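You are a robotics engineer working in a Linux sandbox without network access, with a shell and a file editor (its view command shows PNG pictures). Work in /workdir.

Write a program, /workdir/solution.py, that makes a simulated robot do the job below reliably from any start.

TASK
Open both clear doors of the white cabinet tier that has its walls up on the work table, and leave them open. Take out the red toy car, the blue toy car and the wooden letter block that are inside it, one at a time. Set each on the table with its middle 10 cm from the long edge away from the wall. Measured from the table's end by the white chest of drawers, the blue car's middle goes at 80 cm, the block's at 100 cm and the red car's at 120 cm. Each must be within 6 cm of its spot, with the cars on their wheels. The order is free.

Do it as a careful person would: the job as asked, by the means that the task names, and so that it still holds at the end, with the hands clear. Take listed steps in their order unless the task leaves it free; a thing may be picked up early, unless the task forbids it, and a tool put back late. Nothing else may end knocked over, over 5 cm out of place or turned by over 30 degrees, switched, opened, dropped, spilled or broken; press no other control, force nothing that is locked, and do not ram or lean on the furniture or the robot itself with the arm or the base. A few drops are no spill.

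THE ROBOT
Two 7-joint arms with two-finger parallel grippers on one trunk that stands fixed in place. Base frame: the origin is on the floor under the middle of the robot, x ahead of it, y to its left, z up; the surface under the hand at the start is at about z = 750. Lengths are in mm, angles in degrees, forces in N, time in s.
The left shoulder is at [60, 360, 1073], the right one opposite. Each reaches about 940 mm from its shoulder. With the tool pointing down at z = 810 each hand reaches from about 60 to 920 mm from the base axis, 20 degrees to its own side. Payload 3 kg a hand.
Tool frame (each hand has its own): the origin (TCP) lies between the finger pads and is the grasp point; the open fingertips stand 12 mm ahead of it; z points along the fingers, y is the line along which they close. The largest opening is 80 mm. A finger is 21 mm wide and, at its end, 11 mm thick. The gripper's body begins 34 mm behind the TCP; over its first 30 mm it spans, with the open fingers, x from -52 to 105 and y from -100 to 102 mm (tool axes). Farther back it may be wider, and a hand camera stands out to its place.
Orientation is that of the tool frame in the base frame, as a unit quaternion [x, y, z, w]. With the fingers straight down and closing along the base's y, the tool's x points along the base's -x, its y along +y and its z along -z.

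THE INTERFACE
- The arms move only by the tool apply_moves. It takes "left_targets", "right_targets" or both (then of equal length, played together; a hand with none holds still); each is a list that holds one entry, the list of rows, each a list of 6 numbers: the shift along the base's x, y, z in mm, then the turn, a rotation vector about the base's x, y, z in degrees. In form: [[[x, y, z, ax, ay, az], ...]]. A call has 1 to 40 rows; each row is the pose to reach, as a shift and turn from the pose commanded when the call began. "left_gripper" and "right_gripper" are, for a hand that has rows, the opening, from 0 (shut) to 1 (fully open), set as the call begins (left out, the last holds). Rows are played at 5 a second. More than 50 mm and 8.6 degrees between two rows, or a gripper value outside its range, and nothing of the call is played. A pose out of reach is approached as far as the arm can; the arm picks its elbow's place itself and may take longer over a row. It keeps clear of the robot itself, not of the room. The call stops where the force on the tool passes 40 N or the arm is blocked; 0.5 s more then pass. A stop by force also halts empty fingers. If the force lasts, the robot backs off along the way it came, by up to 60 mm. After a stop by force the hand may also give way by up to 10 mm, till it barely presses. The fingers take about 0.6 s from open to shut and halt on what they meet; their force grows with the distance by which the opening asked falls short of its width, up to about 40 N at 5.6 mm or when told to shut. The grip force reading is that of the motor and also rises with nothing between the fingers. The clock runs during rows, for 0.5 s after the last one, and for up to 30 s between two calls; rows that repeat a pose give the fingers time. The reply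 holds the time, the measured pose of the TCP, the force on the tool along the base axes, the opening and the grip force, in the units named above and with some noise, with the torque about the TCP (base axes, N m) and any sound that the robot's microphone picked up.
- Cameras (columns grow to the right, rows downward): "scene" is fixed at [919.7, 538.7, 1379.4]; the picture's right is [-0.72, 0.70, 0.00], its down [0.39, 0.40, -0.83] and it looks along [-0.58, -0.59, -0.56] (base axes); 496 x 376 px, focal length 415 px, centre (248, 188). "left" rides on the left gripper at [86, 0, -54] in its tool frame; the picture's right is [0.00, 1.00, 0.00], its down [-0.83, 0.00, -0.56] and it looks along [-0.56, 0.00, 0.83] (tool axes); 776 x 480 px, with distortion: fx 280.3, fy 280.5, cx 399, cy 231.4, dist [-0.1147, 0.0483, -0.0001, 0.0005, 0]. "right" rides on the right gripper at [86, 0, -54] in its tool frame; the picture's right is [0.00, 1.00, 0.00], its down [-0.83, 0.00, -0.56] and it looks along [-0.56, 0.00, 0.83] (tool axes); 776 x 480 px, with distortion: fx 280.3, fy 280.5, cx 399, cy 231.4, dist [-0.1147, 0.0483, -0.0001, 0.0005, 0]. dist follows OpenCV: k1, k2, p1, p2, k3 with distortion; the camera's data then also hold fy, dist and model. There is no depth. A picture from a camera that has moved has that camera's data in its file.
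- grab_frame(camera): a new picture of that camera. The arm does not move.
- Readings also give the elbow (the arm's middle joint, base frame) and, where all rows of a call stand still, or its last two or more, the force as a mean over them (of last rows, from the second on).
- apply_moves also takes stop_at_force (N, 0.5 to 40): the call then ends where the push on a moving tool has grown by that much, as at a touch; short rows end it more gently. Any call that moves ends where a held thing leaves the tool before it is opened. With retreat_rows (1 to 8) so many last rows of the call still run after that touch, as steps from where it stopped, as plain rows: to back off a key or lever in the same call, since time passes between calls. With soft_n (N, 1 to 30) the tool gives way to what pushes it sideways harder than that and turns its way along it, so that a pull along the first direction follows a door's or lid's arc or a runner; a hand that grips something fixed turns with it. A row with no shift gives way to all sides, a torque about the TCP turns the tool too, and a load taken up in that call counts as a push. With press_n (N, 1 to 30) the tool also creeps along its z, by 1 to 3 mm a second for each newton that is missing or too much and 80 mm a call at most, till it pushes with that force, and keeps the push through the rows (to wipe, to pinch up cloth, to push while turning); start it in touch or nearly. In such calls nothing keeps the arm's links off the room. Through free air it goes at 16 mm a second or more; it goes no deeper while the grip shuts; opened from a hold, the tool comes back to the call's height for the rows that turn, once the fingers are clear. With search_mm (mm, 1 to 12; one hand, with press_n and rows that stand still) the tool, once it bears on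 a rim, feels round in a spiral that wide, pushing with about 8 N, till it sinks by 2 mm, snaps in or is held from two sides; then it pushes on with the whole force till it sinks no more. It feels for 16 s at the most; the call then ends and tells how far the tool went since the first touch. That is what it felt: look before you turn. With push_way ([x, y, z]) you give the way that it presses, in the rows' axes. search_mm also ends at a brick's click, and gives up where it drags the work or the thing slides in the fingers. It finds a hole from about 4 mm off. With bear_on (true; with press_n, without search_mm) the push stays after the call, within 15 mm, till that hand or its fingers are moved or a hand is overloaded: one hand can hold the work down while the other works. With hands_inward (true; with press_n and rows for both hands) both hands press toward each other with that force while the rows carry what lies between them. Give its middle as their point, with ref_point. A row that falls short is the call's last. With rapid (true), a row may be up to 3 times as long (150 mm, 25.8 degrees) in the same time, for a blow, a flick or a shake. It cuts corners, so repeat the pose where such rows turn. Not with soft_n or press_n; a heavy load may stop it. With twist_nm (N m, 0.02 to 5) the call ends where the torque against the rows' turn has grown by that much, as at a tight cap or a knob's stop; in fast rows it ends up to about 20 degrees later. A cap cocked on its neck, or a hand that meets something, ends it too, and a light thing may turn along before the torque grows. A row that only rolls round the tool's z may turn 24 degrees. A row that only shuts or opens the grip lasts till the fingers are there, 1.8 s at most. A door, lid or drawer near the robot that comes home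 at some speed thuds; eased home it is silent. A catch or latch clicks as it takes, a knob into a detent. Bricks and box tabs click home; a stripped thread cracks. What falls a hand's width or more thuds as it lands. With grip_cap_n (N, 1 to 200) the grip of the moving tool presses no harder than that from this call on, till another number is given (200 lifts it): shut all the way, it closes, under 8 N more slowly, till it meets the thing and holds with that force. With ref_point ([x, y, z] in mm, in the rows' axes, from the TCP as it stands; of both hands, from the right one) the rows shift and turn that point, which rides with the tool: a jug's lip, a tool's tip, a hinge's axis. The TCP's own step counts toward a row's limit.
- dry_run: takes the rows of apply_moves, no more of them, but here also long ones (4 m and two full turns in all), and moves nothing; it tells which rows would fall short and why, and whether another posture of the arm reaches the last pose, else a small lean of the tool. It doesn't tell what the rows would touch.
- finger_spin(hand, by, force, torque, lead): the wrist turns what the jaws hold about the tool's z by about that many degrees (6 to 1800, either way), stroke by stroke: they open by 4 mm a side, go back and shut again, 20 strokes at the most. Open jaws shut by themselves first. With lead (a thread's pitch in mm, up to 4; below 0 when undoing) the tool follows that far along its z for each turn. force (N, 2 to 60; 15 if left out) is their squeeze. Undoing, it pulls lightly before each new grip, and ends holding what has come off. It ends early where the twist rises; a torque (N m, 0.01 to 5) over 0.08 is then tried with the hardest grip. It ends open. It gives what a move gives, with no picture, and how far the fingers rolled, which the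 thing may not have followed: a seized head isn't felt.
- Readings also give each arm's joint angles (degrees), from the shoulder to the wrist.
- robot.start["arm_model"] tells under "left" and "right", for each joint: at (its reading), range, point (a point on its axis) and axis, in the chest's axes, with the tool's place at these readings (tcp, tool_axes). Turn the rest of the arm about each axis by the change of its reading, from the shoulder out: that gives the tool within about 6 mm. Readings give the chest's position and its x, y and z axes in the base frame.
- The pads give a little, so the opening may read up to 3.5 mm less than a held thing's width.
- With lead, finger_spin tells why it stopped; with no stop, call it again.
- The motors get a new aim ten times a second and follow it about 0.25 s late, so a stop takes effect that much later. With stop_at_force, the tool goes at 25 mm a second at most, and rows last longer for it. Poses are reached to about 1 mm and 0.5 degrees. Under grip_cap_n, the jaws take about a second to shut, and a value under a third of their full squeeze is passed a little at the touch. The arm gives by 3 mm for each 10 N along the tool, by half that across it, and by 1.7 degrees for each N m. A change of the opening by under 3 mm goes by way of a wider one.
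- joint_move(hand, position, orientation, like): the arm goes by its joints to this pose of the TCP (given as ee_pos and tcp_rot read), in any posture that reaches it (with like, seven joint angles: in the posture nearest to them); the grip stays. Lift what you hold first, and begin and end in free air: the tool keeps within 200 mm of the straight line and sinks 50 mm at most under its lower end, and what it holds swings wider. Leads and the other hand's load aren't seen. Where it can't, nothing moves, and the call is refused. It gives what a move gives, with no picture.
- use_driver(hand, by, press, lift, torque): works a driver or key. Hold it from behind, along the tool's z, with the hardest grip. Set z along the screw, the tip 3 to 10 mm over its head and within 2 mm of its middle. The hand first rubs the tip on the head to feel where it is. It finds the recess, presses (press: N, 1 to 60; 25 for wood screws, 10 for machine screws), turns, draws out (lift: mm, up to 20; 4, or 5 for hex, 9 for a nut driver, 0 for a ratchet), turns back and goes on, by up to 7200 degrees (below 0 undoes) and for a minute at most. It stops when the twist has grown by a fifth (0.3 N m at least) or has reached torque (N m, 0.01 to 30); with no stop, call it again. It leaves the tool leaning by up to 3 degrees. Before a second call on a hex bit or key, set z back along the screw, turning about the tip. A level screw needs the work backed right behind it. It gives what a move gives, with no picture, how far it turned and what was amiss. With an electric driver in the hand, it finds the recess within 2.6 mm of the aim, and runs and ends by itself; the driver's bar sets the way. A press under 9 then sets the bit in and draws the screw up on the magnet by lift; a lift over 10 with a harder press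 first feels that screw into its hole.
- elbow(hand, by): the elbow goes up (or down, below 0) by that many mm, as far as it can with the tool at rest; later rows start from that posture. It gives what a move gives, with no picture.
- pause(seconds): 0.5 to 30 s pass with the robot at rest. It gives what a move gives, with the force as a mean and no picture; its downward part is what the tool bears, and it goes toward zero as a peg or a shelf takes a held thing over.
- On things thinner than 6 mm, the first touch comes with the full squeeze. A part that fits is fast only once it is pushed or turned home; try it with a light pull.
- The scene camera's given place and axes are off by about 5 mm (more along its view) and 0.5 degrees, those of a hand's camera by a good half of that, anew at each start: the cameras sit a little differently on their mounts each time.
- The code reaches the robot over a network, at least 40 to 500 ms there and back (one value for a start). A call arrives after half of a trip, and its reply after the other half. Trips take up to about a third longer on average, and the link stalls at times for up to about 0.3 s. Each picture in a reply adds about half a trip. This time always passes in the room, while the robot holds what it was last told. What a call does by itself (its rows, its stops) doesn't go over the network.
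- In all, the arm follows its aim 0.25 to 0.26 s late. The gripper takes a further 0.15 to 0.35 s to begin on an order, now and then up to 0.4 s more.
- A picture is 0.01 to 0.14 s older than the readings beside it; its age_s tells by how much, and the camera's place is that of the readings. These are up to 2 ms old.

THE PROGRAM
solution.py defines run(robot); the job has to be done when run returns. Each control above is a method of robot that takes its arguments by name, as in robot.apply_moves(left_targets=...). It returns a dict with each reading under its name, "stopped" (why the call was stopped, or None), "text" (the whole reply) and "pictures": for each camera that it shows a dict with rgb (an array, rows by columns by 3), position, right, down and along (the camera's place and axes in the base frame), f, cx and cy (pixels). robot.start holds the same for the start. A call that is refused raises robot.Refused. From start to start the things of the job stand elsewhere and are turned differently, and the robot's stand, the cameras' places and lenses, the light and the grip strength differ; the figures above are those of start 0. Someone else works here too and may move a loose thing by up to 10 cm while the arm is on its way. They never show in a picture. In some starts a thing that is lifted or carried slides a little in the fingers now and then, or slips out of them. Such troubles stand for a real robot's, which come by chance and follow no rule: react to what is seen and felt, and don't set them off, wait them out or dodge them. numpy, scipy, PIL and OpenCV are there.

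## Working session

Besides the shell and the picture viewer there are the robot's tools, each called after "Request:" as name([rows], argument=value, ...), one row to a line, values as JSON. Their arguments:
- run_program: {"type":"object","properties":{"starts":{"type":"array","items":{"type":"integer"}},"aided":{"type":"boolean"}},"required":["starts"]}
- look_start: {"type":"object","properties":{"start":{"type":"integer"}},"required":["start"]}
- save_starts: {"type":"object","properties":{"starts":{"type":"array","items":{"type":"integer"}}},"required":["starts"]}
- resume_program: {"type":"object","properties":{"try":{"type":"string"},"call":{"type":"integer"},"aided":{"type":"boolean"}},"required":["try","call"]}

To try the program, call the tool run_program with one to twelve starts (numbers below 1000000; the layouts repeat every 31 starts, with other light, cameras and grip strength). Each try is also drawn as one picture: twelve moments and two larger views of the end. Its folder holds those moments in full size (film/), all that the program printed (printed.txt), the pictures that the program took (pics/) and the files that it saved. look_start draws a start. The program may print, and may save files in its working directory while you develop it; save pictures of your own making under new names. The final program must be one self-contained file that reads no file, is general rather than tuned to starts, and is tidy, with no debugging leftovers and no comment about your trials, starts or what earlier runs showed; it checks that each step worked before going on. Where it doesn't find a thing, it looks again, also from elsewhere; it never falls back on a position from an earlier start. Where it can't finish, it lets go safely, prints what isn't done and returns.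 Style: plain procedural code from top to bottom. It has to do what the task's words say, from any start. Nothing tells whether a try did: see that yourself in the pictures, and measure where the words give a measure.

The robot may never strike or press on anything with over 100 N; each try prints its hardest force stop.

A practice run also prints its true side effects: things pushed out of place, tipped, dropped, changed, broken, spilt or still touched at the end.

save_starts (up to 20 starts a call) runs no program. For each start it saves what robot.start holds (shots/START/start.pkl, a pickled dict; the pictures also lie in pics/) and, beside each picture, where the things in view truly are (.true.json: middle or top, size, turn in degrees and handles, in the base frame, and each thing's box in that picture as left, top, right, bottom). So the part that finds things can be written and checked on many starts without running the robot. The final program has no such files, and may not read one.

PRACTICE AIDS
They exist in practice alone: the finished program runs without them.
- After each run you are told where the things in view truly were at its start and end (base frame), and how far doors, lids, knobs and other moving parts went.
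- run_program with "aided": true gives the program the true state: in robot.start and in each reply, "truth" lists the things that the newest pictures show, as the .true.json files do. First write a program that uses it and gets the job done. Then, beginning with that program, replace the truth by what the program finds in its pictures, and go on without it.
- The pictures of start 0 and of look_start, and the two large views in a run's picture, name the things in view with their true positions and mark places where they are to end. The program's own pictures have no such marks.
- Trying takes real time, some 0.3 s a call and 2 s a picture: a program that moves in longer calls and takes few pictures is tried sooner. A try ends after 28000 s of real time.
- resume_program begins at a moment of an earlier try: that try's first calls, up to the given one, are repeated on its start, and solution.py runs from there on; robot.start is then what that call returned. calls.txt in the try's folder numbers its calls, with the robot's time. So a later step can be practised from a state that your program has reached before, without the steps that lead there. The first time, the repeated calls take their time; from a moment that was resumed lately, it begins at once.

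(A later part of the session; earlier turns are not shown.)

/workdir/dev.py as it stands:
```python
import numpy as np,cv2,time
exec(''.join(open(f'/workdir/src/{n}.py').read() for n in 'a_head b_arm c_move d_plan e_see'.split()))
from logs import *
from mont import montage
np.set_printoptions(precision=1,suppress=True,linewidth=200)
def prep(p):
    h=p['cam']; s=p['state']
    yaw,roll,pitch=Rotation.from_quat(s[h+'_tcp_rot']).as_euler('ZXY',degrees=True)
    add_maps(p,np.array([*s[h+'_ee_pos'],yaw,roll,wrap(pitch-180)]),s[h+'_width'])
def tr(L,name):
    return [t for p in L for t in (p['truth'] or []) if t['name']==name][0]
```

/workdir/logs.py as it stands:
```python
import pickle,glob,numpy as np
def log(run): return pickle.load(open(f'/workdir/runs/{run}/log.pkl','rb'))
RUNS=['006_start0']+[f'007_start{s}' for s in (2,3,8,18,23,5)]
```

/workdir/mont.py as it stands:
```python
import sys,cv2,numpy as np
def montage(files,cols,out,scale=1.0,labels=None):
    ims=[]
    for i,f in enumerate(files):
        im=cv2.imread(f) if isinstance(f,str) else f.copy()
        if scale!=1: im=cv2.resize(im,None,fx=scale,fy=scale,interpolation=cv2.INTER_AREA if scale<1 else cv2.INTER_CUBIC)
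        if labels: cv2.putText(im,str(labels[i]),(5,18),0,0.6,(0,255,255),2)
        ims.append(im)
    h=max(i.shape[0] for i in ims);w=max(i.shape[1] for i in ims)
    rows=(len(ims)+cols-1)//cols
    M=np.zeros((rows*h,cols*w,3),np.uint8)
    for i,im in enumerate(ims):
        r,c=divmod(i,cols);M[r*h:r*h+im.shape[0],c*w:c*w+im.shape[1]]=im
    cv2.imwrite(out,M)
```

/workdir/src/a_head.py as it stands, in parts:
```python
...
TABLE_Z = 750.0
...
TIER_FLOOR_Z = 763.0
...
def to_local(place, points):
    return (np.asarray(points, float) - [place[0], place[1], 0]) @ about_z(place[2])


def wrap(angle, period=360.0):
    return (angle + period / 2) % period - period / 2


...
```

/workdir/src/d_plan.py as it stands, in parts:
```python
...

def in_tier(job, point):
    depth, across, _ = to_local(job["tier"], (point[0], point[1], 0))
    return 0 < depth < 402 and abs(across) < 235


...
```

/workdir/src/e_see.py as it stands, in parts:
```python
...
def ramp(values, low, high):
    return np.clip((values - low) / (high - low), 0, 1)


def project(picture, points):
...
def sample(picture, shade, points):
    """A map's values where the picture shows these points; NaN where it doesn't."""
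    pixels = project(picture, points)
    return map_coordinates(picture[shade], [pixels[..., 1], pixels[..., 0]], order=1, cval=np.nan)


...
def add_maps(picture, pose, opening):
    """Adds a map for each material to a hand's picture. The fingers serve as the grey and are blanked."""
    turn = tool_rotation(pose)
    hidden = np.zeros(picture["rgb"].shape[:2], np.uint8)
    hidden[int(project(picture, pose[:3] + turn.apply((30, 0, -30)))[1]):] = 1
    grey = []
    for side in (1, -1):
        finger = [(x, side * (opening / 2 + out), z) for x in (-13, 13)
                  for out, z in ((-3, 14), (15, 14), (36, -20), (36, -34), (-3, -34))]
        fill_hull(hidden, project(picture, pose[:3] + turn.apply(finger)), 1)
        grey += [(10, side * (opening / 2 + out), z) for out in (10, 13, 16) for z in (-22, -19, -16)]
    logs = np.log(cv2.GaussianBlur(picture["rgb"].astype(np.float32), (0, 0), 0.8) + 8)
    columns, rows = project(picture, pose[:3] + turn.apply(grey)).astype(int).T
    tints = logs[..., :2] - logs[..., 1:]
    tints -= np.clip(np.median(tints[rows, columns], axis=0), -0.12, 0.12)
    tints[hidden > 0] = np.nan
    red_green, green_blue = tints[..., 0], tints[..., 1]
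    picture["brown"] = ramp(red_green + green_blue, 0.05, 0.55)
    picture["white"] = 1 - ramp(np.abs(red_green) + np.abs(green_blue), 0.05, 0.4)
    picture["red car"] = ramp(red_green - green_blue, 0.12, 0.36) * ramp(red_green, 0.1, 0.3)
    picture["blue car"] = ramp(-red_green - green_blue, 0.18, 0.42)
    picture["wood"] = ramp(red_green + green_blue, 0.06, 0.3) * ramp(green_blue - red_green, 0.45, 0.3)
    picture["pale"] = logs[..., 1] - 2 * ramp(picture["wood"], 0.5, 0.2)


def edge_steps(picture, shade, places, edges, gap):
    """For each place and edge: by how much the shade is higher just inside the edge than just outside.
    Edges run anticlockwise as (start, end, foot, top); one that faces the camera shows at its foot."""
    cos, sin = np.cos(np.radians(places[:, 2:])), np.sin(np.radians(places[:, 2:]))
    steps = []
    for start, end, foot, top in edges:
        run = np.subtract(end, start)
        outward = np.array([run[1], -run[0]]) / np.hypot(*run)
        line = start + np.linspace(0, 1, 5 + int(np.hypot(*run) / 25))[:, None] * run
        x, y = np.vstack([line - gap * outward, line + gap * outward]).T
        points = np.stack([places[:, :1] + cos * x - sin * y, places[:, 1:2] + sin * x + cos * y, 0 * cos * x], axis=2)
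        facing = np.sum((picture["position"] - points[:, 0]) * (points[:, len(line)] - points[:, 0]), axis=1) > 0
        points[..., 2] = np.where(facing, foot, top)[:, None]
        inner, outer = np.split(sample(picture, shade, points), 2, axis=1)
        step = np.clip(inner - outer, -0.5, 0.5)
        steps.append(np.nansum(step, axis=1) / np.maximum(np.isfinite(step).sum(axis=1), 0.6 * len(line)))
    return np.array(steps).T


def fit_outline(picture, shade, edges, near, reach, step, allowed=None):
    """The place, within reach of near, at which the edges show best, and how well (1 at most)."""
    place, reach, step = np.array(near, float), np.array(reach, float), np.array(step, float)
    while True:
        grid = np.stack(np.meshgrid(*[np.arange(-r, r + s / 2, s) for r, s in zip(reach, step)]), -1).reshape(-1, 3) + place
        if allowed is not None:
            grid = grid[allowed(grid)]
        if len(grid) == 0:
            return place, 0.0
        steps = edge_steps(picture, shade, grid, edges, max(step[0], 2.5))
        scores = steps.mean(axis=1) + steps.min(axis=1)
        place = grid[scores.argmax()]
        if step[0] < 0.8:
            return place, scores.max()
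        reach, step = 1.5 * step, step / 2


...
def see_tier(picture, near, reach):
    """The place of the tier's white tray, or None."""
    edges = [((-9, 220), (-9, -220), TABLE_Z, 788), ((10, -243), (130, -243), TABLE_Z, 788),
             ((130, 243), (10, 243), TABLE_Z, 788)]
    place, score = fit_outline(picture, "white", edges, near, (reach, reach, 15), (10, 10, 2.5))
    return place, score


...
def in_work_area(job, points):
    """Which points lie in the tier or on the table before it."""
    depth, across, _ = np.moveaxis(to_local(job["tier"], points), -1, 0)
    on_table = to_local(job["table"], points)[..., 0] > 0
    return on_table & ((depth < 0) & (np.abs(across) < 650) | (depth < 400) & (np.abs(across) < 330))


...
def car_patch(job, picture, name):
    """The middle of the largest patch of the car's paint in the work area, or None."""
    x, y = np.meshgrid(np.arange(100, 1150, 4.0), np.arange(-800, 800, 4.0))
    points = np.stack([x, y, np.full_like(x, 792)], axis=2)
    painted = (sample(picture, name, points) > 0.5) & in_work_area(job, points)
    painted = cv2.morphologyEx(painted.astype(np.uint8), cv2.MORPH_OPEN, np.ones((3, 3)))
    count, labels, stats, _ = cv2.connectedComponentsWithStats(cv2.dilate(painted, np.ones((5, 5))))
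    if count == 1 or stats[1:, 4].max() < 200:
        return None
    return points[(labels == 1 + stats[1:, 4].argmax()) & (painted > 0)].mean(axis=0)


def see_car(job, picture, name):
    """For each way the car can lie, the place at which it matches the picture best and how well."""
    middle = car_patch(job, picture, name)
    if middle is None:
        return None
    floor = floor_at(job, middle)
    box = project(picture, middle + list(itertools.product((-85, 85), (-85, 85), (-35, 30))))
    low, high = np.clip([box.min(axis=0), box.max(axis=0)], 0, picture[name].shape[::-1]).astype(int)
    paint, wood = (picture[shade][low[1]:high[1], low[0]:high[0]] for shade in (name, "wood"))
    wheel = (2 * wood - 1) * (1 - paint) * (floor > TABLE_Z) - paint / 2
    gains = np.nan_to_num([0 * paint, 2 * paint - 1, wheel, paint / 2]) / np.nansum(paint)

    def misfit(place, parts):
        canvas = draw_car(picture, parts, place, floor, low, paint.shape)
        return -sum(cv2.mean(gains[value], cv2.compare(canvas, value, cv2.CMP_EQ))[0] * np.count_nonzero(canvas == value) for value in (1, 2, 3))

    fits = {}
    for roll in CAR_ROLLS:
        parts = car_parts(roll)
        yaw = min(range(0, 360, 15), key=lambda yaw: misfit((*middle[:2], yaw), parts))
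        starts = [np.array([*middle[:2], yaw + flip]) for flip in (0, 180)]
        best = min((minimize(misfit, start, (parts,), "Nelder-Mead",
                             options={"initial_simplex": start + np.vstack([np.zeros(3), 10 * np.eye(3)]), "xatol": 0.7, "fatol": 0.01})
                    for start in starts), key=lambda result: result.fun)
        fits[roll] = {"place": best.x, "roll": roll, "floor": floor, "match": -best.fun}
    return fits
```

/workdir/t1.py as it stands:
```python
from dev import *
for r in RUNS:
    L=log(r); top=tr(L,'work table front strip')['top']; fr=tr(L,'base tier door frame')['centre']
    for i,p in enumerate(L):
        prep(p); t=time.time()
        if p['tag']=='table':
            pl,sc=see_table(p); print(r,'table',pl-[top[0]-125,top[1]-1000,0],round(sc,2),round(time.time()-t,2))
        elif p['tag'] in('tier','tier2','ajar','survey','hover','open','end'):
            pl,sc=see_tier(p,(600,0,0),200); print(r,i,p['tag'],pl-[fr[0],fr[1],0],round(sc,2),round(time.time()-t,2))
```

```bash
cd /workdir && python - <<'E'
p='/workdir/src/e_see.py'; s=open(p).read()
s=s.replace('''    picture["red car"] = ramp(red_green - green_blue, 0.12, 0.36) * ramp(red_green, 0.1, 0.3)
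    picture["blue car"] = ramp(-red_green - green_blue, 0.18, 0.42)
''','''    picture["red car"] = np.minimum(red_green - green_blue, red_green)
    picture["blue car"] = -red_green - green_blue
''')
s=s.replace('(sample(picture, name, points) > 0.5)','(sample(picture, name, points) > 0.17)')
s=s.replace('''    wheel = (2 * wood''','''    ground, full = np.nanmedian(paint[paint < 0.17]), np.median(paint[paint > 0.17])
    paint = ramp((paint - ground) / (full - ground), 0.3, 0.6)
    wheel = (2 * wood''')
s=s.replace('''    return fits
''','''    return fits


def see_block(job, picture, near, reach):
    """The block as it matches the picture best: by its outline in the tier, by its pale top on the table."""
    corners = [(-18, -18), (18, -18), (18, 18), (-18, 18)]
    fits = []
    for floor, shade, foot in ((TIER_FLOOR_Z, "wood", TIER_FLOOR_Z), (TABLE_Z, "pale", TABLE_Z + 36)):
        def allowed(places):
            points = places * (1, 1, 0) + (0, 0, floor + 36)
            free = in_work_area(job, points) & (in_tier(job, points) == (floor > TABLE_Z)) & (sample(picture, "wood", points) > 0.5)
            for name, toy in job["toys"].items():
                if name != "block":
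                    free &= np.any(np.abs(to_local(toy["place"], points)[:, :2]) > (62, 31), axis=1)
            return free

        edges = [(0.85 * np.array(start) + 0.15 * np.array(end), 0.15 * np.array(start) + 0.85 * np.array(end), foot, floor + 36)
                 for start, end in zip(corners, corners[1:] + corners[:1])]
        place, match = fit_outline(picture, shade, edges, (near[0], near[1], 0), (reach, reach, 37.5), (5, 5, 15), allowed)
        fits.append({"place": place, "roll": 0, "floor": floor, "match": match})
    return fits
''')
open(p,'w').write(s)
p='/workdir/src/d_plan.py'; s=open(p).read()
s=s.replace('''def in_tier(job, point):
    depth, across, _ = to_local(job["tier"], (point[0], point[1], 0))
    return 0 < depth < 402 and abs(across) < 235
''','''def in_tier(job, points):
    local = to_local(job["tier"], np.asarray(points)[..., :3])
    return (local[..., 0] > 0) & (local[..., 0] < 402) & (np.abs(local[..., 1]) < 235)
''')
open(p,'w').write(s)
E
cat > t3.py <<'E'
from dev import *
ims=[];lab=[]
for r in RUNS:
    L=log(r); top=tr(L,'work table front strip')['top']; fr=tr(L,'base tier door frame')['centre']
    job={'tier':np.array([fr[0],fr[1],0.]),'table':np.array([top[0]-125,top[1]-1000,0.])}
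    for i,p in enumerate(L):
        if p['tag'][:3] in('tab','at_','hel','aja'): continue
        prep(p)
        job['toys']={k:{'place':np.array([*t['centre'][:2],t['yaw']])} for k,t in enumerate(p['truth']) if t['name']=='toy car'}
        t=time.time(); f=see_block(job,p,(550,0),400)
        b=max(f,key=lambda x:x['match'])
        T=[t for t in p['truth'] if t['name']=='letter block']
        T=T[0] if T else dict(centre=[0,0,0],yaw=0,tilt=-1)
        e=b['place']-[*T['centre'][:2],T['yaw']]; e[2]=wrap(e[2],90)
        print(r[9:],i,p['tag'],e if abs(e[:2]).max()<20 else ('--',b['place'].round().tolist()),' '.join('%.2f'%k['match'] for k in f),project(p,T['centre']).astype(int) if T['tilt']>=0 else '')
print(time.time()-t)
E
python t3.py; python t2.py | grep -E 'blu|XXXX' | grep -vE 'hover|above'
```

```text
0 1 tier [-4.4 -2.5 -1.9] 0.70 0.53 [375 290]
0 2 tier2 ('--', [606.0, -263.0, 19.0]) 0.24 0.38 [400 271]
0 4 open [-6.9  0.6  1.9] 0.82 0.37 [188 289]
0 6 open [-5.6  4.4 35.6] 0.44 0.32 [605 290]
0 7 over_red [-3.8 -1.9  1.9] 1.00 0.32 [349 165]
0 8 pre_red [-0.6  1.9 -1.9] 0.90 0.21 [366 305]
0 11 put_red [-0.6  0.6  0. ] 0.82 0.18 [729 316]
0 12 over_blue [-1.9  0.6 -1.9] 1.00 0.32 [445 166]
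0 13 pre_blue [-1.9 -1.2 -1.9] 1.00 0.27 [433 305]
0 16 put_blue [-5.6 -3.1 -5.6] 0.58 0.28 [ 68 315]
0 17 over_block [-1.2 -1.2  0. ] 1.00 0.25 [395 167]
0 18 pre_block [-1.2  0.6  3.8] 0.99 0.38 [398 195]
0 21 put_block ('--', [439.0, -354.0, 38.0]) 0.00 0.28 [397 520]
0 22 end ('--', [484.0, -306.0, 32.0]) 0.00 0.38 [373 426]
2 1 tier ('--', [708.0, -262.0, 49.0]) 0.42 0.44 [399 306]
2 2 hover [ 2.1  3.1 43.1] 0.43 0.37 [406  17]
2 3 above ('--', [769.0, 243.0, -51.0]) 0.16 0.32 [476 -20]
2 4 dropped [  0.2  -1.2 -39.4] 0.46 0.37 [358  21]
2 5 hover [  1.5  -1.9 -45. ] 0.47 0.27 [390  20]
2 6 above ('--', [598.0, -198.0, -17.0]) 0.20 0.28 [321 -14]
2 7 hover [-2.2 -1.9 43.1] 0.52 0.30 [462  20]
2 8 above ('--', [725.0, -253.0, 43.0]) 0.18 0.31 [471 -41]
2 9 dropped ('--', [732.0, -258.0, -9.0]) 0.00 0.36 [911  20]
2 10 hover [-1.6  1.9  0. ] 1.00 0.36 [399 111]
2 11 above [0.2 5.6 0. ] 1.00 0.34 [398 233]
2 12 dropped [-1.6  4.6  5.1] 0.18 0.92 [434 131]
2 13 survey [-7.9  0.2  3.2] 0.38 0.71 [365 196]
3 1 tier [0.  1.2 1.9] 0.82 0.42 [380 295]
3 2 hover [  1.2   3.1 -43.1] 0.46 0.32 [413  16]
3 3 above ('--', [749.0, 218.0, -45.0]) 0.15 0.33 [480 -24]
3 4 dropped [ 0.  -2.5 -1.9] 0.98 0.61 [109  58]
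3 5 hover [  0.  -5. -45.] 0.49 0.37 [388  16]
3 6 above ('--', [536.0, -288.0, -2.0]) 0.17 0.36 [314 -25]
3 7 dropped [  2.5   1.2 -45. ] 0.54 0.37 [440  22]
3 8 hover [1.9 3.8 0. ] 1.00 0.45 [399  78]
3 9 above [3.8 2.5 9.4] 0.99 0.32 [394 234]
3 10 dropped ('--', [621.0, -284.0, 38.0]) 0.19 0.27 [412 -10]
3 11 survey [-4.   0.4 -6.2] 0.21 0.78 [459 105]
8 1 tier [ 1.9 -0.6  0. ] 0.73 0.42 [385 295]
8 2 hover [ 4.4  5.  43.1] 0.47 0.33 [411  17]
8 3 above ('--', [739.0, 227.0, -47.0]) 0.22 0.30 [483 -28]
8 4 dropped [1.9 3.1 0. ] 1.00 0.55 [358  24]
8 5 hover [ -5.   -6.9 -45. ] 0.47 0.39 [387  14]
8 6 above ('--', [563.0, -234.0, -15.0]) 0.12 0.29 [321 -27]
8 7 dropped ('--', [664.0, -281.0, 39.0]) 0.31 0.46 [686   6]
8 8 hover [-5.6 -3.1 -1.9] 1.00 0.33 [399 193]
8 9 above [-5.6 -2.5  0. ] 1.00 0.28 [402 236]
8 10 dropped [-5.2  0.1  1.5] 0.13 0.76 [376 227]
8 11 survey [-0.9 -3.6  1.5] 0.20 0.75 [363 130]
18 1 tier [-1.2  2.8  1.9] 0.92 0.66 [350 293]
18 2 hover [-0.6  7.1 16.9] 0.46 0.34 [408  16]
18 3 above ('--', [805.0, 159.0, -36.0]) 0.31 0.36 [477 -19]
18 4 dropped ('--', [642.0, 176.0, -34.0]) 0.00 0.41 [156 -34]
18 5 hover [  3.1  -2.9 -43.1] 0.47 0.40 [387  19]
18 6 above ('--', [538.0, -339.0, -19.0]) 0.15 0.40 [320 -23]
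18 7 hover [ -0.6  -2.9 -41.2] 0.48 0.39 [387  19]
18 8 hover [-1.2 -1.6 -1.9] 1.00 0.25 [400 170]
18 9 above [-2.5 -1.   0. ] 1.00 0.14 [397 238]
18 10 dropped [-1.5  0.  -1.4] 0.19 0.77 [341  39]
18 11 survey ('--', [658.0, 168.0, -34.0]) 0.19 0.41 [266 -21]
23 1 tier [ 0. -6.  0.] 0.45 0.30 [406 312]
23 2 hover [ 5.   5.9 16.9] 0.45 0.36 [408  17]
23 3 above ('--', [855.0, 266.0, -47.0]) 0.10 0.35 [482 -31]
23 4 dropped ('--', [932.0, 291.0, 6.0]) 0.35 0.72 [106  13]
23 5 hover [-1.9 -4.8 -1.9] 1.00 0.31 [387  71]
23 6 above [-2.5 -5.4  9.4] 0.33 0.31 [328   0]
23 7 dropped ('--', [694.0, -250.0, 41.0]) 0.00 0.43 [917  34]
23 8 hover [-5.  -2.9  0. ] 1.00 0.45 [398  79]
23 9 above [-3.8  2.1 -9.4] 0.70 0.44 [399 239]
23 10 dropped [-2.9 -1.1 -1.2] 0.13 0.92 [348  41]
23 11 survey [ 4.6 -4.9 -3.1] 0.09 1.00 [422  26]
5 1 tier [-10.   -3.6  -1.9] 0.67 0.55 [376 296]
5 2 hover [ 3.8  3.2 43.1] 0.47 0.35 [407  17]
5 3 above ('--', [756.0, 201.0, -39.0]) 0.17 0.27 [476 -23]
5 4 dropped ('--', [654.0, 221.0, -54.0]) 0.00 0.39 [ 54 -47]
5 5 hover [ -3.1  -6.8 -43.1] 0.43 0.35 [391  14]
5 6 above ('--', [566.0, -246.0, -32.0]) 0.15 0.22 [318 -31]
5 7 hover [ 4.4 -4.2  1.9] 0.99 0.51 [405 187]
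5 8 hover [-2.5 -4.2  3.8] 1.00 0.25 [459 143]
5 9 above [-3.8 -1.8  3.8] 0.69 0.00 [407 225]
5 10 dropped [-4.8 -2.   1.4] 0.23 0.60 [389  83]
5 11 survey [-4.8 -1.4  1.4] 0.18 0.59 [296  91]
0.935138463973999
0 1 tier blu err [-4.9 -0.8  3.7] tilt 0 0 0.81 0.49 0.47 0.31 0.5s 
0 2 tier2 blu err [-7.4  0.1  1.8] tilt 0 0 0.51 0.31 0.29 0.14 0.4s 
0 4 open red err [ 25.5 -15.1  74.3] tilt 0 111 0.10 0.62 0.53 0.37 0.4s XXXX
0 4 open blu err [-9.1  6.1  4.1] tilt 0 0 0.82 0.36 0.30 0.27 0.4s 
0 7 over_red blu err [-4.9  0.4  1.8] tilt 0 0 0.86 0.42 0.39 0.48 0.5s 
0 8 pre_red blu err [ -0.8  -5.3 179.5] tilt 0 0 1.10 0.37 0.38 0.74 0.6s 
0 11 put_red blu err [-3.5 -2.4 -3.7] tilt 0 0 0.87 0.62 0.64 0.24 0.5s 
0 12 over_blue blu err [-3.6  1.2  0.2] tilt 0 0 0.92 0.48 0.47 0.55 0.4s 
0 13 pre_blue red err [-16.6 -50.  -36.4] tilt 0 0 0.73 0.56 0.56 -0.33 0.6s 
0 13 pre_blue blu err [-1.2  2.3 -0.4] tilt 0 0 1.04 0.20 0.20 0.63 0.8s 
0 16 put_blue red err [ 1.3  5.5 -1.7] tilt 0 0 0.92 0.39 0.37 0.89 0.5s 
0 16 put_blue blu err [-0.8  1.2 -0.4] tilt 0 0 0.56 0.15 0.15 0.51 0.7s 
0 21 put_block blu err [-0.4  0.6  2.8] tilt 0 0 0.83 0.42 0.35 0.69 0.7s 
0 22 end blu err [-4.7 -0.8  0.9] tilt 0 0 0.87 0.31 0.21 0.77 0.4s 
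2 1 tier blu err [-11.8   1.5   0.7] tilt 0 0 0.76 0.34 0.33 -0.00 0.3s 
2 9 dropped blu err [  -4.1   -1.1 -178.8] tilt 0 0 0.84 0.31 0.33 0.81 0.5s 
2 12 dropped blu err [ 1.7  7.6 -0.5] tilt 0 0 0.67 0.54 0.52 0.54 0.5s 
2 13 survey blu err [-5.8  2.4 -2.6] tilt 0 0 0.89 0.61 0.59 0.86 0.7s 
3 1 tier blu err [-1.2 -1.   0.8] tilt 0 0 0.87 0.58 0.58 0.32 0.4s 
3 7 dropped blu err [-0.4 -1.   0.3] tilt 0 0 0.98 0.22 0.19 0.72 0.5s 
3 10 dropped blu err [ 27.   29.3 143.2] tilt 0 180 0.12 0.03 0.04 0.14 0.6s XXXX
3 11 survey blu err [-1.5  0.2  0.9] tilt 0 0 0.77 0.43 0.43 0.18 0.4s 
8 1 tier blu err [ 1.3 -0.5  1.9] tilt 0 0 0.87 0.57 0.58 0.35 0.4s 
8 7 dropped blu err [  -3.3    0.2 -179.6] tilt 180 180 0.83 0.27 0.29 0.88 0.5s 
8 10 dropped blu err [ -5.    1.5 179.7] tilt 180 180 0.80 0.52 0.50 0.91 0.6s 
8 11 survey blu err [  0.3  -1.2 179.8] tilt 180 180 0.63 0.41 0.40 0.84 0.6s 
18 1 tier blu err [  16.1  -17.3 -163.2] tilt 0 -111 0.17 0.17 0.26 0.07 0.5s XXXX
18 10 dropped blu err [ 13.3  -7.3 173. ] tilt 0 111 0.64 0.91 0.91 0.60 0.3s XXXX
18 11 survey blu err [-3.   0.1  5.5] tilt 0 0 0.41 0.13 0.12 -0.15 0.3s 
23 1 tier blu err [-3.3 -3.   2.9] tilt 0 0 0.70 0.37 0.35 -0.00 0.3s 
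23 7 dropped blu err [  -1.2   -3.  -179.6] tilt 180 180 0.88 0.16 0.16 0.93 0.4s 
23 10 dropped blu err [  -3.1    0.6 -179.1] tilt 180 180 0.83 0.35 0.34 0.87 0.5s 
23 11 survey blu err [   5.1    0.  -179.4] tilt 180 180 0.84 0.31 0.23 0.90 0.5s 
5 1 tier blu err [-8.9 -5.1 -0.4] tilt 0 0 0.83 0.61 0.58 0.31 0.4s 
5 10 dropped blu err [-9.9 -3.1  5.4] tilt 0 0 0.70 0.12 0.13 -0.19 0.3s 
5 11 survey blu err [  6.6  -2.8 179. ] tilt 0 111 -0.24 -0.12 -0.15 -0.37 0.3s XXXX
```

```bash
cd /workdir && python - <<'E'
p='/workdir/src/e_see.py'; s=open(p).read()
s=s.replace('''    picture["pale"] = logs[..., 1] - 2 * ramp(picture["wood"], 0.5, 0.2)
''','''    picture["pale"] = 2 * picture["wood"] * (logs[..., 1] - np.median(logs[..., 1][picture["wood"] > 0.5]))
''')
s=s.replace("np.clip(inner - outer, -0.5, 0.5)","np.clip(inner - outer, -1, 1)")
s=s.replace('''        scores = steps.mean(axis=1) + steps.min(axis=1)
        place = grid[scores.argmax()]
        if step[0] < 0.8:
            return place, scores.max()
''','''        scores = (steps.mean(axis=1) + steps.min(axis=1)) / 2
        if step[0] < 1.5:
            return grid[scores > scores.max() - 0.01].mean(axis=0), scores.max()
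        place = grid[scores.argmax()]
''').replace("reach, step = 1.5 * step, step / 2","reach, step = 2 * step, step / 2")
open(p,'w').write(s)
E
python t3.py | awk '{printf "%s | ", $0; if (NR%2==0) print ""}' | sed 's/  */ /g'; python t1.py | grep -v hover
python - <<'E'
from dev import *
ims=[]
for r,i in(('007_start23',9),('007_start5',9),('006_start0',16),('007_start5',5)):
    p=log(r)[i]; prep(p); ims+= [p['rgb'][:,:,::-1], cv2.cvtColor(np.nan_to_num((p['wood'] if i==9 else ramp(p['blue car'],-.5,1))*255,nan=128).astype(np.uint8),8)]
montage(ims,2,'view/a.png',0.8)
E
```

```text
0 1 tier [-5. -1.2 -7.5] 0.44 0.10 [375 290] | 0 2 tier2 ('--', [454.0, -308.0, 1.0]) 0.12 0.15 [400 271] | 
0 4 open [-6.2 1.2 18.8] 0.42 0.06 [188 289] | 0 6 open [-5.4 3.3 33.8] 0.26 0.15 [605 290] | 
0 7 over_red [-3.8 -0.6 0. ] 0.72 0.11 [349 165] | 0 8 pre_red [0. 1.2 0. ] 0.72 0.06 [366 305] | 
0 11 put_red [ -0.9 0.3 -15. ] 0.42 0.16 [729 316] | 0 12 over_blue [-1.2 1.2 1.9] 0.73 0.10 [445 166] | 
0 13 pre_blue [-1.2 -1.2 0. ] 0.79 0.26 [433 305] | 0 16 put_blue [-5.3 -4.1 21.6] 0.36 0.27 [ 68 315] | 
0 17 over_block [-1.2 0.6 0. ] 0.73 0.10 [395 167] | 0 18 pre_block [-1.2 0.6 0. ] 0.73 0.08 [398 195] | 
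0 21 put_block ('--', [439.0, -355.0, 39.0]) 0.00 0.18 [397 520] | 0 22 end ('--', [482.0, -301.0, 21.0]) 0.00 0.27 [373 426] | 
2 1 tier [-14.1 -0.6 0. ] 0.23 0.12 [399 306] | 2 2 hover [ 0.2 -3.4 0. ] 0.37 0.15 [406 17] | 
2 3 above [ 0.9 10.2 -3.4] 0.11 0.09 [476 -20] | 2 4 dropped [ 0.1 -1.1 -33.4] 0.31 0.15 [358 21] | 
2 5 hover [ 0. 0.4 -0.6] 0.37 0.16 [390 20] | 2 6 above [-0.4 -8.1 5.6] 0.16 0.07 [321 -14] | 
2 7 hover [-0.4 0. 0. ] 0.37 0.16 [462 20] | 2 8 above ('--', [363.0, -272.0, -3.0]) 0.08 0.10 [471 -41] | 
2 9 dropped ('--', [254.0, -89.0, -1.0]) 0.00 0.20 [911 20] | 2 10 hover [0.2 2.5 0. ] 0.93 0.24 [399 111] | 
2 11 above [ 0.2 6.2 11.2] 0.62 0.09 [398 233] | 2 12 dropped [-1. 4.4 4.5] 0.10 0.90 [434 131] | 
2 13 survey [-7.2 0.2 5.1] 0.22 0.71 [365 196] | 3 1 tier [ 0. 1.9 -3.8] 0.49 0.17 [380 295] | 
3 2 hover [-0.5 -3. 0.5] 0.37 0.09 [413 16] | 3 3 above ('--', [778.0, 190.0, -17.0]) 0.10 0.06 [480 -24] | 
3 4 dropped [ 0. -3.8 -1.9] 0.72 0.19 [109 58] | 3 5 hover [1.9 0.6 0. ] 0.37 0.13 [388 16] | 
3 6 above ('--', [539.0, -286.0, -12.0]) 0.13 0.15 [314 -25] | 3 7 dropped [ 2.5 -2.5 -11.2] 0.40 0.16 [440 22] | 
3 8 hover [3.1 5. 0. ] 0.90 0.18 [399 78] | 3 9 above [2.5 2.5 0. ] 0.87 0.03 [394 234] | 
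3 10 dropped ('--', [504.0, -292.0, -36.0]) 0.16 0.31 [412 -10] | 3 11 survey [-4. 1. -4.4] 0.18 0.78 [459 105] | 
8 1 tier [ 1.2 -1.2 -9.4] 0.44 0.14 [385 295] | 8 2 hover [2.5 3.4 0. ] 0.37 0.14 [411 17] | 
8 3 above [ 2.9 12.5 1.2] 0.16 0.07 [483 -28] | 8 4 dropped [2.5 4.2 2.5] 0.86 0.11 [358 24] | 
8 5 hover [-3.1 -1.8 0.4] 0.38 0.17 [387 14] | 8 6 above ('--', [535.0, -284.0, -2.0]) 0.13 0.16 [321 -27] | 
8 7 dropped [-5. -8.1 33.8] 0.22 0.17 [686 6] | 8 8 hover [-3.8 -2.5 0. ] 0.97 0.14 [399 193] | 
8 9 above [-3.1 -2.5 0. ] 0.90 0.06 [402 236] | 8 10 dropped [-5.2 0.1 1.5] 0.08 0.76 [376 227] | 
8 11 survey [-0.2 -3.4 2.8] 0.12 0.69 [363 130] | 18 1 tier [ -1.2 3.4 -11.2] 0.52 0.12 [350 293] | 
18 2 hover [0. 5.5 3. ] 0.37 0.11 [408 16] | 18 3 above [ 0.2 9. -8.1] 0.18 0.09 [477 -19] | 
18 4 dropped ('--', [225.0, 8.0, 16.0]) 0.00 0.17 [156 -34] | 18 5 hover [1.2 2.8 0. ] 0.37 0.09 [387 19] | 
18 6 above ('--', [540.0, -336.0, -15.0]) 0.10 0.17 [320 -23] | 18 7 hover [0.8 2.5 0. ] 0.38 0.10 [387 19] | 
18 8 hover [-0.4 -0.2 1.9] 0.76 0.12 [400 170] | 18 9 above [-0.6 1.3 0. ] 1.00 0.03 [397 238] | 
18 10 dropped [-1.5 0. -1.4] 0.14 0.77 [341 39] | 18 11 survey ('--', [439.0, 14.0, -16.0]) 0.10 0.15 [266 -21] | 
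23 1 tier [ 0. -5.4 0. ] 0.28 0.11 [406 312] | 23 2 hover [ 5.6 3.5 -0.9] 0.36 0.15 [408 17] | 
23 3 above ('--', [768.0, 240.0, -25.0]) 0.07 0.06 [482 -31] | 23 4 dropped [ 0. 5.2 -41.2] 0.25 0.11 [106 13] | 
23 5 hover [-1.2 -3.5 0. ] 0.97 0.17 [387 71] | 23 6 above [-2. -6. 10.5] 0.24 0.07 [328 0] | 
23 7 dropped ('--', [255.0, -81.0, 0.0]) 0.00 0.19 [917 34] | 23 8 hover [-3.8 -2.2 0. ] 0.91 0.13 [398 79] | 
23 9 above [ -3.8 2.8 -18.8] 0.50 0.16 [399 239] | 23 10 dropped [-2.9 -1.8 -1.2] 0.08 0.91 [348 41] | 
23 11 survey [ 4.6 -4.1 0.2] 0.04 1.00 [422 26] | 5 1 tier [-10. -3. -7.5] 0.41 0.10 [376 296] | 
5 2 hover [ 2. -2.2 0.8] 0.37 0.13 [407 17] | 5 3 above [ 1.8 10.6 -2.9] 0.13 0.08 [476 -23] | 
5 4 dropped ('--', [477.0, 53.0, -17.0]) 0.00 0.12 [ 54 -47] | 5 5 hover [-3.8 -1.2 0.8] 0.37 0.15 [391 14] | 
5 6 above ('--', [548.0, -265.0, -45.0]) 0.09 0.17 [318 -31] | 5 7 hover [ 5. -4.2 1.9] 0.65 0.26 [405 187] | 
5 8 hover [-2.5 -4.2 0. ] 0.71 0.13 [459 143] | 5 9 above [-3.1 -1.8 -3.8] 0.60 0.00 [407 225] | 
5 10 dropped [-4.8 -2. -0.5] 0.18 0.60 [389 83] | 5 11 survey [-4.8 -1.6 0.8] 0.10 0.58 [296 91] | 
0.9455068111419678 | 006_start0 table [ 1.3  7.2 -0. ] 0.39 0.2
006_start0 1 tier [-4.9  0.3  0.1] 0.45 0.61
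006_start0 2 tier2 [-3.8 -0.8  0.1] 0.64 0.48
006_start0 3 ajar [-2.1 -3.1  0. ] 0.21 0.49
006_start0 4 open [-5.9  2.5 -0.3] 0.45 0.5
006_start0 5 ajar [-0.8  0.7 -0.1] 0.21 0.47
006_start0 6 open [-1.9  1.2 -0.1] 0.52 0.53
006_start0 22 end [-5.3  0.6 -0.1] 0.13 0.51
007_start2 table [-2.4  4.9 -0.4] 0.38 0.12
007_start2 1 tier [-7.1  1.2 -0.1] 0.48 0.46
007_start2 13 survey [-6.6  0.6 -0.2] 0.46 0.42
007_start3 table [1.9 1.1 0.3] 0.38 0.13
007_start3 1 tier [-2.1  1.2  0.3] 0.27 0.4
007_start3 11 survey [-0.9  0.4  0.3] 0.31 0.46
007_start8 table [-2.8  3.8 -0. ] 0.38 0.18
007_start8 1 tier [ 2.8 -0.8  0.2] 0.48 0.58
007_start8 11 survey [-0.2 -5.  -0.2] 0.48 0.59
007_start18 table [-0.8  8.2  0. ] 0.34 0.18
007_start18 1 tier [2.2 5.9 0.3] 0.25 0.54
007_start18 11 survey [-2.1 -2.2  0.3] 0.26 0.58
007_start23 table [-0.8  0.  -0.1] 0.37 0.17
007_start23 1 tier [-0.5 -4.8 -0.1] 0.41 0.59
007_start23 11 survey [ 0.5 -5.  -0.1] 0.44 0.6
007_start5 table [ 2.7 15.8  0.1] 0.4 0.12
007_start5 1 tier [-7.3 -2.2 -0.1] 0.25 0.42
007_start5 11 survey [-7.4 -3.3 -0.1] 0.29 0.61
```

View /workdir/view/a.png

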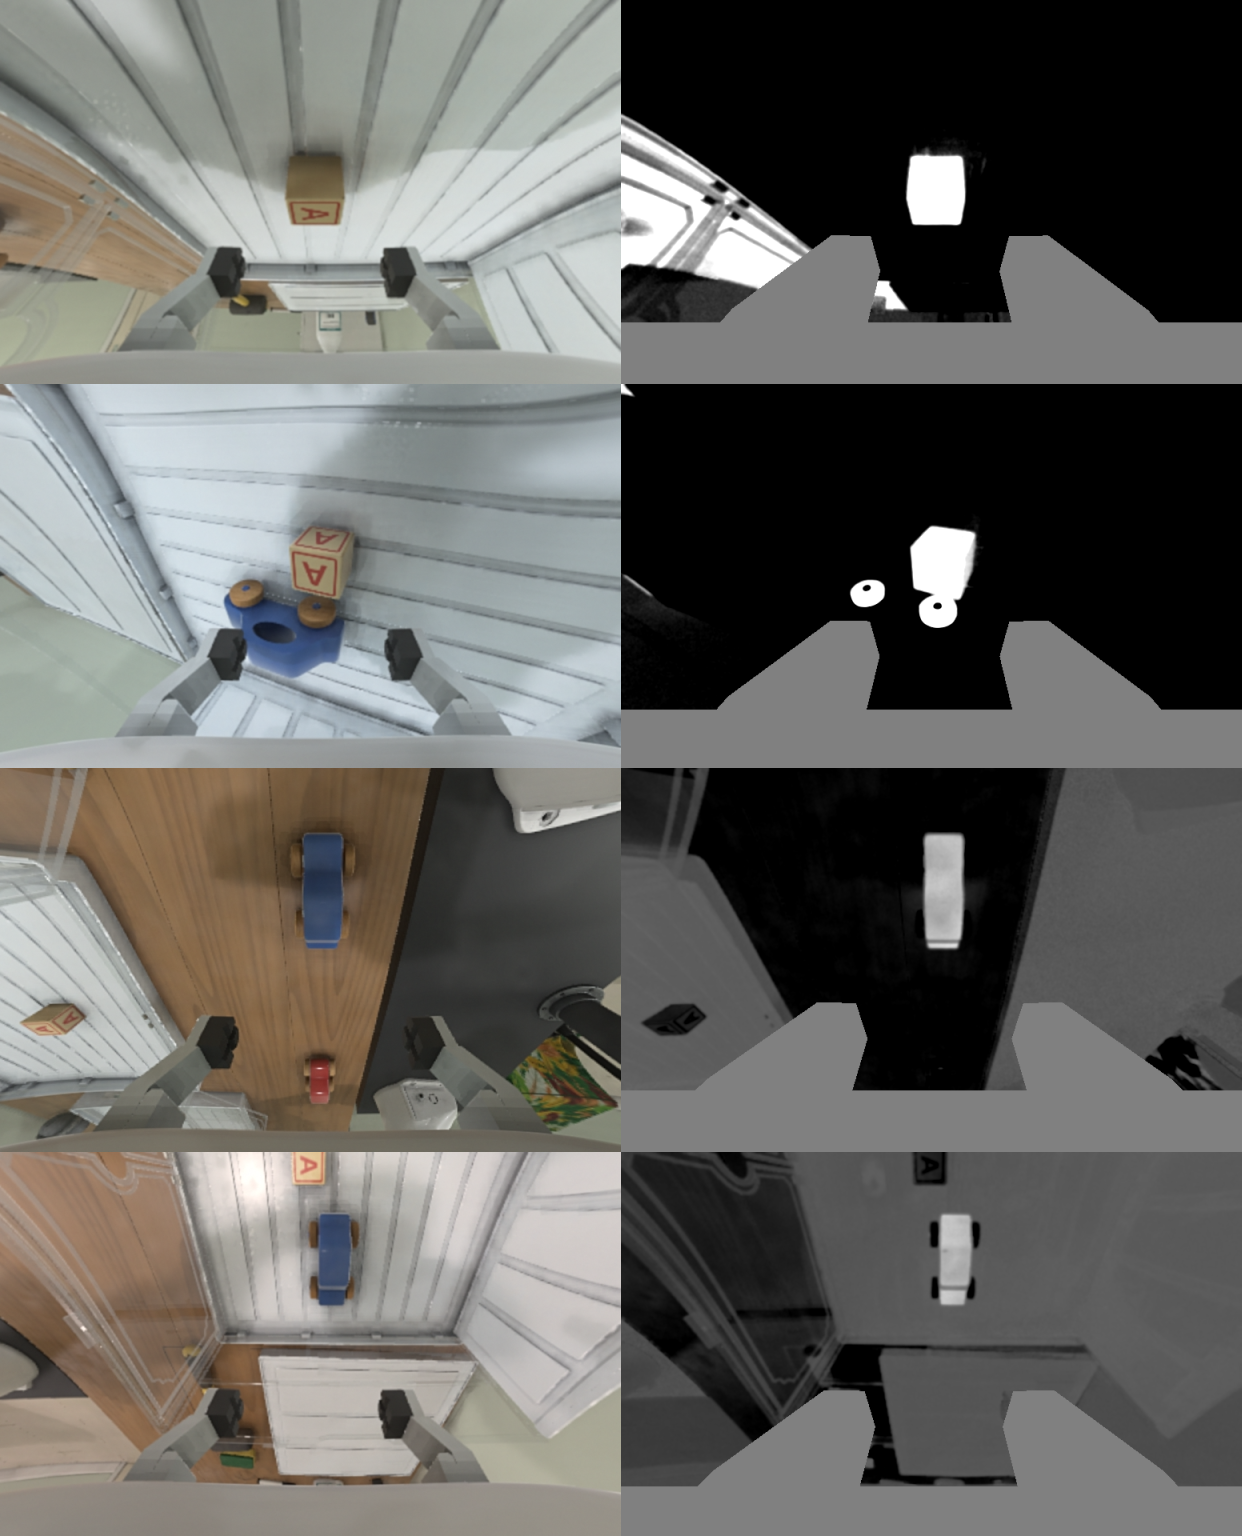

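```bash
cd /workdir && python - <<'E'
p='/workdir/src/e_see.py'; s=open(p).read()
s=s.replace('''        points[..., 2] = np.where(facing, foot, top)[:, None]
''','''        rise = np.repeat([-gap, gap], len(line))
        points[..., 2] = np.where(facing[:, None], foot - rise, top + rise)
''')
s=s.replace("ramp(red_green + green_blue, 0.06, 0.3)","ramp(red_green + green_blue, 0.08, 0.32)")
s=s.replace('''    ground, full = np.nanmedian(paint[paint < 0.17]), np.median(paint[paint > 0.17])
    paint = ramp((paint - ground) / (full - ground), 0.3, 0.6)
''','''    paint = ramp(paint / np.median(paint[paint > 0.17]), 0.15, 0.5)
''')
open(p,'w').write(s)
E
python t3.py | sed 's/  */ /g' | awk -F'[][]' '{n=split($(NF-1),a," "); if (a[2]>25 && a[2]<330 && a[1]>20 && a[1]<760) print; else print "   (out)",$0 > "/dev/stderr"}' 2>t3.err | awk '{printf "%s | ", $0; if (NR%2==0) print ""}'; echo; grep -e "--" t3.err | awk '{print $(NF-3), $(NF-4)}' | sort | tail -3; python t1.py | grep -v hover; python t2.py | grep -E 'blu|XXXX' | grep -vE 'hover|above|pre|over'
```

```text
0 1 tier [-3.8 -1.2 -7.5] 0.66 0.13 [375 290] | 0 2 tier2 ('--', [682.0, -2.0, 2.0]) 0.18 0.15 [400 271] | 
0 4 open [-6.2 0. 9.4] 0.76 0.09 [188 289] | 0 6 open [ -1.8 -3.6 -40.2] 0.44 0.19 [605 290] | 
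0 7 over_red [-2.5 -1.2 -1.9] 0.75 0.10 [349 165] | 0 8 pre_red [-0.9 1.2 2.8] 0.89 0.09 [366 305] | 
0 11 put_red [-1.2 0.8 -0.4] 0.86 0.19 [729 316] | 0 12 over_blue [-1.2 1.2 1.9] 0.76 0.16 [445 166] | 
0 13 pre_blue [-1.2 -0.2 1.5] 1.00 0.54 [433 305] | 0 16 put_blue [-4.4 -2.5 -1.9] 0.91 0.42 [ 68 315] | 
0 17 over_block [-1.2 0.6 0. ] 0.74 0.10 [395 167] | 0 18 pre_block [-1.2 0.6 0. ] 0.72 0.12 [398 195] | 
2 1 tier [-8.5 -0.6 0. ] 0.35 0.14 [399 306] | 2 10 hover [0.2 2.5 0. ] 0.93 0.28 [399 111] | 
2 11 above [-1. 4.4 0. ] 1.00 0.13 [398 233] | 2 12 dropped [-1.8 5.2 4.8] 0.17 0.96 [434 131] | 
2 13 survey [-7.9 0.2 3.2] 0.46 0.82 [365 196] | 3 1 tier [0. 1.2 1.9] 0.64 0.16 [380 295] | 
3 4 dropped [ 0.6 -3.8 1.9] 0.82 0.19 [109 58] | 3 8 hover [3.3 3.8 1.2] 0.98 0.12 [399 78] | 
3 9 above [ 3.8 4.4 11.2] 0.91 0.04 [394 234] | 3 11 survey [-4. -0.2 -4.4] 0.20 0.87 [459 105] | 
8 1 tier [ 2.5 -1.2 -3.8] 0.65 0.16 [385 295] | 8 8 hover [-3.8 -2.5 1.9] 0.98 0.16 [399 193] | 
8 9 above [-3.3 -2.5 -1.2] 0.89 0.07 [402 236] | 8 10 dropped [-5.2 0.1 1.5] 0.08 0.79 [376 227] | 
8 11 survey [-1.5 -3. 1.5] 0.19 0.86 [363 130] | 18 1 tier [ -1.2 2.8 -11.2] 0.79 0.15 [350 293] | 
18 8 hover [ 0. -0.2 0.8] 0.78 0.14 [400 170] | 18 9 above [-0.7 1.9 -0.5] 0.98 0.05 [397 238] | 
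18 10 dropped [-0.2 1.2 -1.4] 0.14 0.83 [341 39] | 23 1 tier [ 0.8 -5.6 0. ] 0.39 0.14 [406 312] | 
23 5 hover [-1.2 -3.5 0. ] 0.95 0.26 [387 71] | 23 8 hover [-3.8 -2.2 0. ] 0.98 0.28 [398 79] | 
23 9 above [-2.5 0.9 0. ] 1.00 0.19 [399 239] | 23 10 dropped [-2.9 -1.3 -2.5] 0.07 0.96 [348 41] | 
23 11 survey [ 4.6 -4.2 0. ] 0.04 1.00 [422 26] | 5 1 tier [-10. -3.6 -7.5] 0.62 0.12 [376 296] | 
5 7 hover [ 5. -4.2 0. ] 0.81 0.38 [405 187] | 5 8 hover [-2.5 -4.2 -1.9] 0.68 0.15 [459 143] | 
5 9 above [ -2.5 -1.8 -15. ] 0.72 0.00 [407 225] | 5 10 dropped [-4.8 0.5 -2.4] 0.21 0.74 [389 83] | 
5 11 survey [-4.8 0.5 -0.5] 0.14 0.76 [296 91] | 
0.19 -31.0])
0.19 61.0])
0.20 -18.0])
006_start0 table [ 1.   7.1 -0. ] 0.63 0.18
006_start0 1 tier [-4.9  0.8  0.2] 0.53 0.69
006_start0 2 tier2 [-3.8 -0.5  0.2] 0.72 0.65
006_start0 3 ajar [-1.9 -3.1  0. ] 0.24 0.59
006_start0 4 open [219.9  -5.2   6.6] 0.27 0.63
006_start0 5 ajar [-0.   0.8 -0.3] 0.24 0.66
006_start0 6 open [244.9   1.   -1.5] 0.4 0.82
006_start0 22 end [-4.9  0.1 -0.1] 0.17 0.91
007_start2 table [-2.5  4.1 -0.4] 0.62 0.23
007_start2 1 tier [-7.1  1.2 -0.2] 0.64 0.6
007_start2 13 survey [-6.   0.6 -0.1] 0.62 0.62
007_start3 table [1.5 1.  0.2] 0.63 0.2
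007_start3 1 tier [-3.3  2.   0.1] 0.42 0.55
007_start3 11 survey [-1.1  0.   0.2] 0.52 0.67
007_start8 table [-3.1  3.4 -0.1] 0.62 0.18
007_start8 1 tier [ 2.8 -0.5  0.3] 0.56 0.68
007_start8 11 survey [-0.6 -5.3  0. ] 0.57 0.63
007_start18 table [-1.   7.6  0. ] 0.59 0.18
007_start18 1 tier [2.4 5.4 0.2] 0.28 0.68
007_start18 11 survey [-1.5 -2.2  0.1] 0.39 0.63
007_start23 table [-0.7 -0.2 -0. ] 0.6 0.17
007_start23 1 tier [-0.9 -4.8  0. ] 0.52 0.63
007_start23 11 survey [ 0.4 -4.8  0.2] 0.55 0.65
007_start5 table [ 3.  14.8  0.3] 0.64 0.19
007_start5 1 tier [-7.6 -1.6 -0.1] 0.28 0.63
007_start5 11 survey [-7.9 -2.6  0. ] 0.35 0.56
0 1 tier blu err [-6.1 -1.   2.7] tilt 0 0 0.57 0.37 0.37 0.22 0.3s 
0 2 tier2 blu err [-4.  -1.7  2.1] tilt 0 0 0.61 0.41 0.41 0.23 0.4s 
0 4 open red err [ 22.3 -18.6  70.4] tilt 0 111 0.36 0.48 0.43 0.31 0.4s XXXX
0 4 open blu err [-8.   4.2  5. ] tilt 0 0 0.81 0.38 0.34 0.25 0.3s 
0 11 put_red blu err [-2.  -0.7 -0.5] tilt 0 0 0.93 0.61 0.63 0.28 0.4s 
0 16 put_blue red err [-0.4  3.9  0.8] tilt 0 0 0.94 0.42 0.42 0.91 0.4s 
0 16 put_blue blu err [ -1.3   1.2 179.9] tilt 0 0 0.88 0.25 0.18 0.79 0.5s 
0 21 put_block blu err [-2.6  2.4  2.7] tilt 0 0 0.77 0.39 0.34 0.64 0.5s 
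0 22 end blu err [-4.3 -1.2  2.7] tilt 0 0 0.81 0.28 0.18 0.72 0.5s 
2 1 tier blu err [-12.7   1.4   0.3] tilt 0 0 0.84 0.47 0.46 0.16 0.4s 
2 9 dropped blu err [  -4.    -1.3 -177.1] tilt 0 0 0.84 0.30 0.17 0.79 0.4s 
2 12 dropped blu err [  -1.     5.3 -174.9] tilt 0 0 0.67 0.60 0.58 0.58 0.5s 
2 13 survey blu err [-7.8  2.2 -4.3] tilt 0 0 0.86 0.59 0.58 0.86 0.4s 
3 1 tier blu err [-1.4 -0.1  1.7] tilt 0 0 0.80 0.55 0.55 0.38 0.3s 
3 7 dropped blu err [-0.3 -1.8  0.1] tilt 0 0 1.01 0.26 0.25 0.76 0.4s 
3 10 dropped blu err [3.8 4.  2.5] tilt 0 0 0.70 0.27 0.31 0.33 0.4s 
3 11 survey blu err [-1.3  0.5  0.7] tilt 0 0 0.90 0.51 0.51 0.24 0.4s 
8 1 tier blu err [ 1.3 -0.3  0.9] tilt 0 0 0.80 0.52 0.51 0.37 0.4s 
8 7 dropped blu err [  -4.3   -1.9 -177.8] tilt 180 180 0.79 0.24 0.07 0.82 0.3s 
8 10 dropped blu err [ -7.5   1.2 179.5] tilt 180 180 0.75 0.45 0.46 0.86 0.5s 
8 11 survey blu err [ -0.1  -2.1 179.5] tilt 180 180 0.57 0.41 0.39 0.78 0.6s 
18 1 tier blu err [0.7 2.7 2.5] tilt 0 0 0.29 0.17 0.16 0.11 0.5s 
18 10 dropped blu err [  24.4   -1.2 -146.7] tilt 0 -111 0.63 0.84 0.87 0.49 0.4s XXXX
18 11 survey blu err [ 0.5 -2.1  2.3] tilt 0 0 0.42 0.28 0.27 0.06 0.3s 
23 1 tier blu err [-3.4 -4.   1.6] tilt 0 0 0.85 0.48 0.47 0.15 0.3s 
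23 7 dropped blu err [  -1.3   -4.5 -179.8] tilt 180 180 0.85 0.14 0.13 0.86 0.4s 
23 10 dropped blu err [  -3.5   -0.5 -179.4] tilt 180 180 0.78 0.35 0.34 0.83 0.3s 
23 11 survey blu err [   4.6    0.  -179.6] tilt 180 180 0.79 0.24 0.28 0.84 0.4s 
5 1 tier blu err [-8.8 -2.4  2.3] tilt 0 0 0.84 0.62 0.61 0.41 0.3s 
5 10 dropped blu err [-8.6 -3.9  5.2] tilt 0 0 0.41 0.19 0.19 0.06 0.3s 
5 11 survey blu err [  5.1  -8.3 167.5] tilt 0 111 0.11 0.18 0.17 -0.00 0.2s XXXX
```

```bash
cd /workdir && python - <<'E'
from dev import *
ims=[];lab=[]
for r,i in(('007_start18',1),('007_start5',1),('007_start3',1),('006_start0',6),('006_start0',2),('007_start23',1)):
    L=log(r); fr=tr(L,'base tier door frame')['centre']
    p=L[i]; prep(p)
    v,u=np.meshgrid(np.arange(-330,330,1.),np.arange(-90,210,1.))
    P=np.stack([fr[0]+u,fr[1]+v,788+0*u],2)
    px=project(p,P).astype(np.float32)
    a=cv2.remap(p['rgb'],px[...,0],px[...,1],cv2.INTER_CUBIC)[:,:,::-1].copy()
    b=cv2.cvtColor(np.nan_to_num(sample(p,'white',P)*255,nan=128).astype(np.uint8),8)
    for im in(a,b):
        for x in(330-243,330+243): cv2.line(im,(x,0),(x,60),(0,255,0)); cv2.line(im,(x,240),(x,300),(0,255,0))
        cv2.line(im,(0,81),(50,81),(0,255,0))
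    ims+=[a,b]
    edges = [((-9, 220), (-9, -220), TABLE_Z, 788), ((10, -243), (130, -243), TABLE_Z, 788),((130, 243), (10, 243), TABLE_Z, 788)]
    pl,_=see_tier(p,(fr[0],fr[1],0),30)
    print(r,i,edge_steps(p,'white',pl[None],edges,2.5).round(2).tolist())
montage(ims,2,'view/a.png',1)
E
```

```text
007_start18 1 [[0.93, 0.26, 0.11]]
007_start5 1 [[0.84, 0.14, 0.26]]
007_start3 1 [[0.82, 0.38, 0.35]]
006_start0 6 [[0.87, 0.79, 0.59]]
006_start0 2 [[0.86, 0.78, 0.67]]
007_start23 1 [[0.86, 0.47, 0.45]]
```

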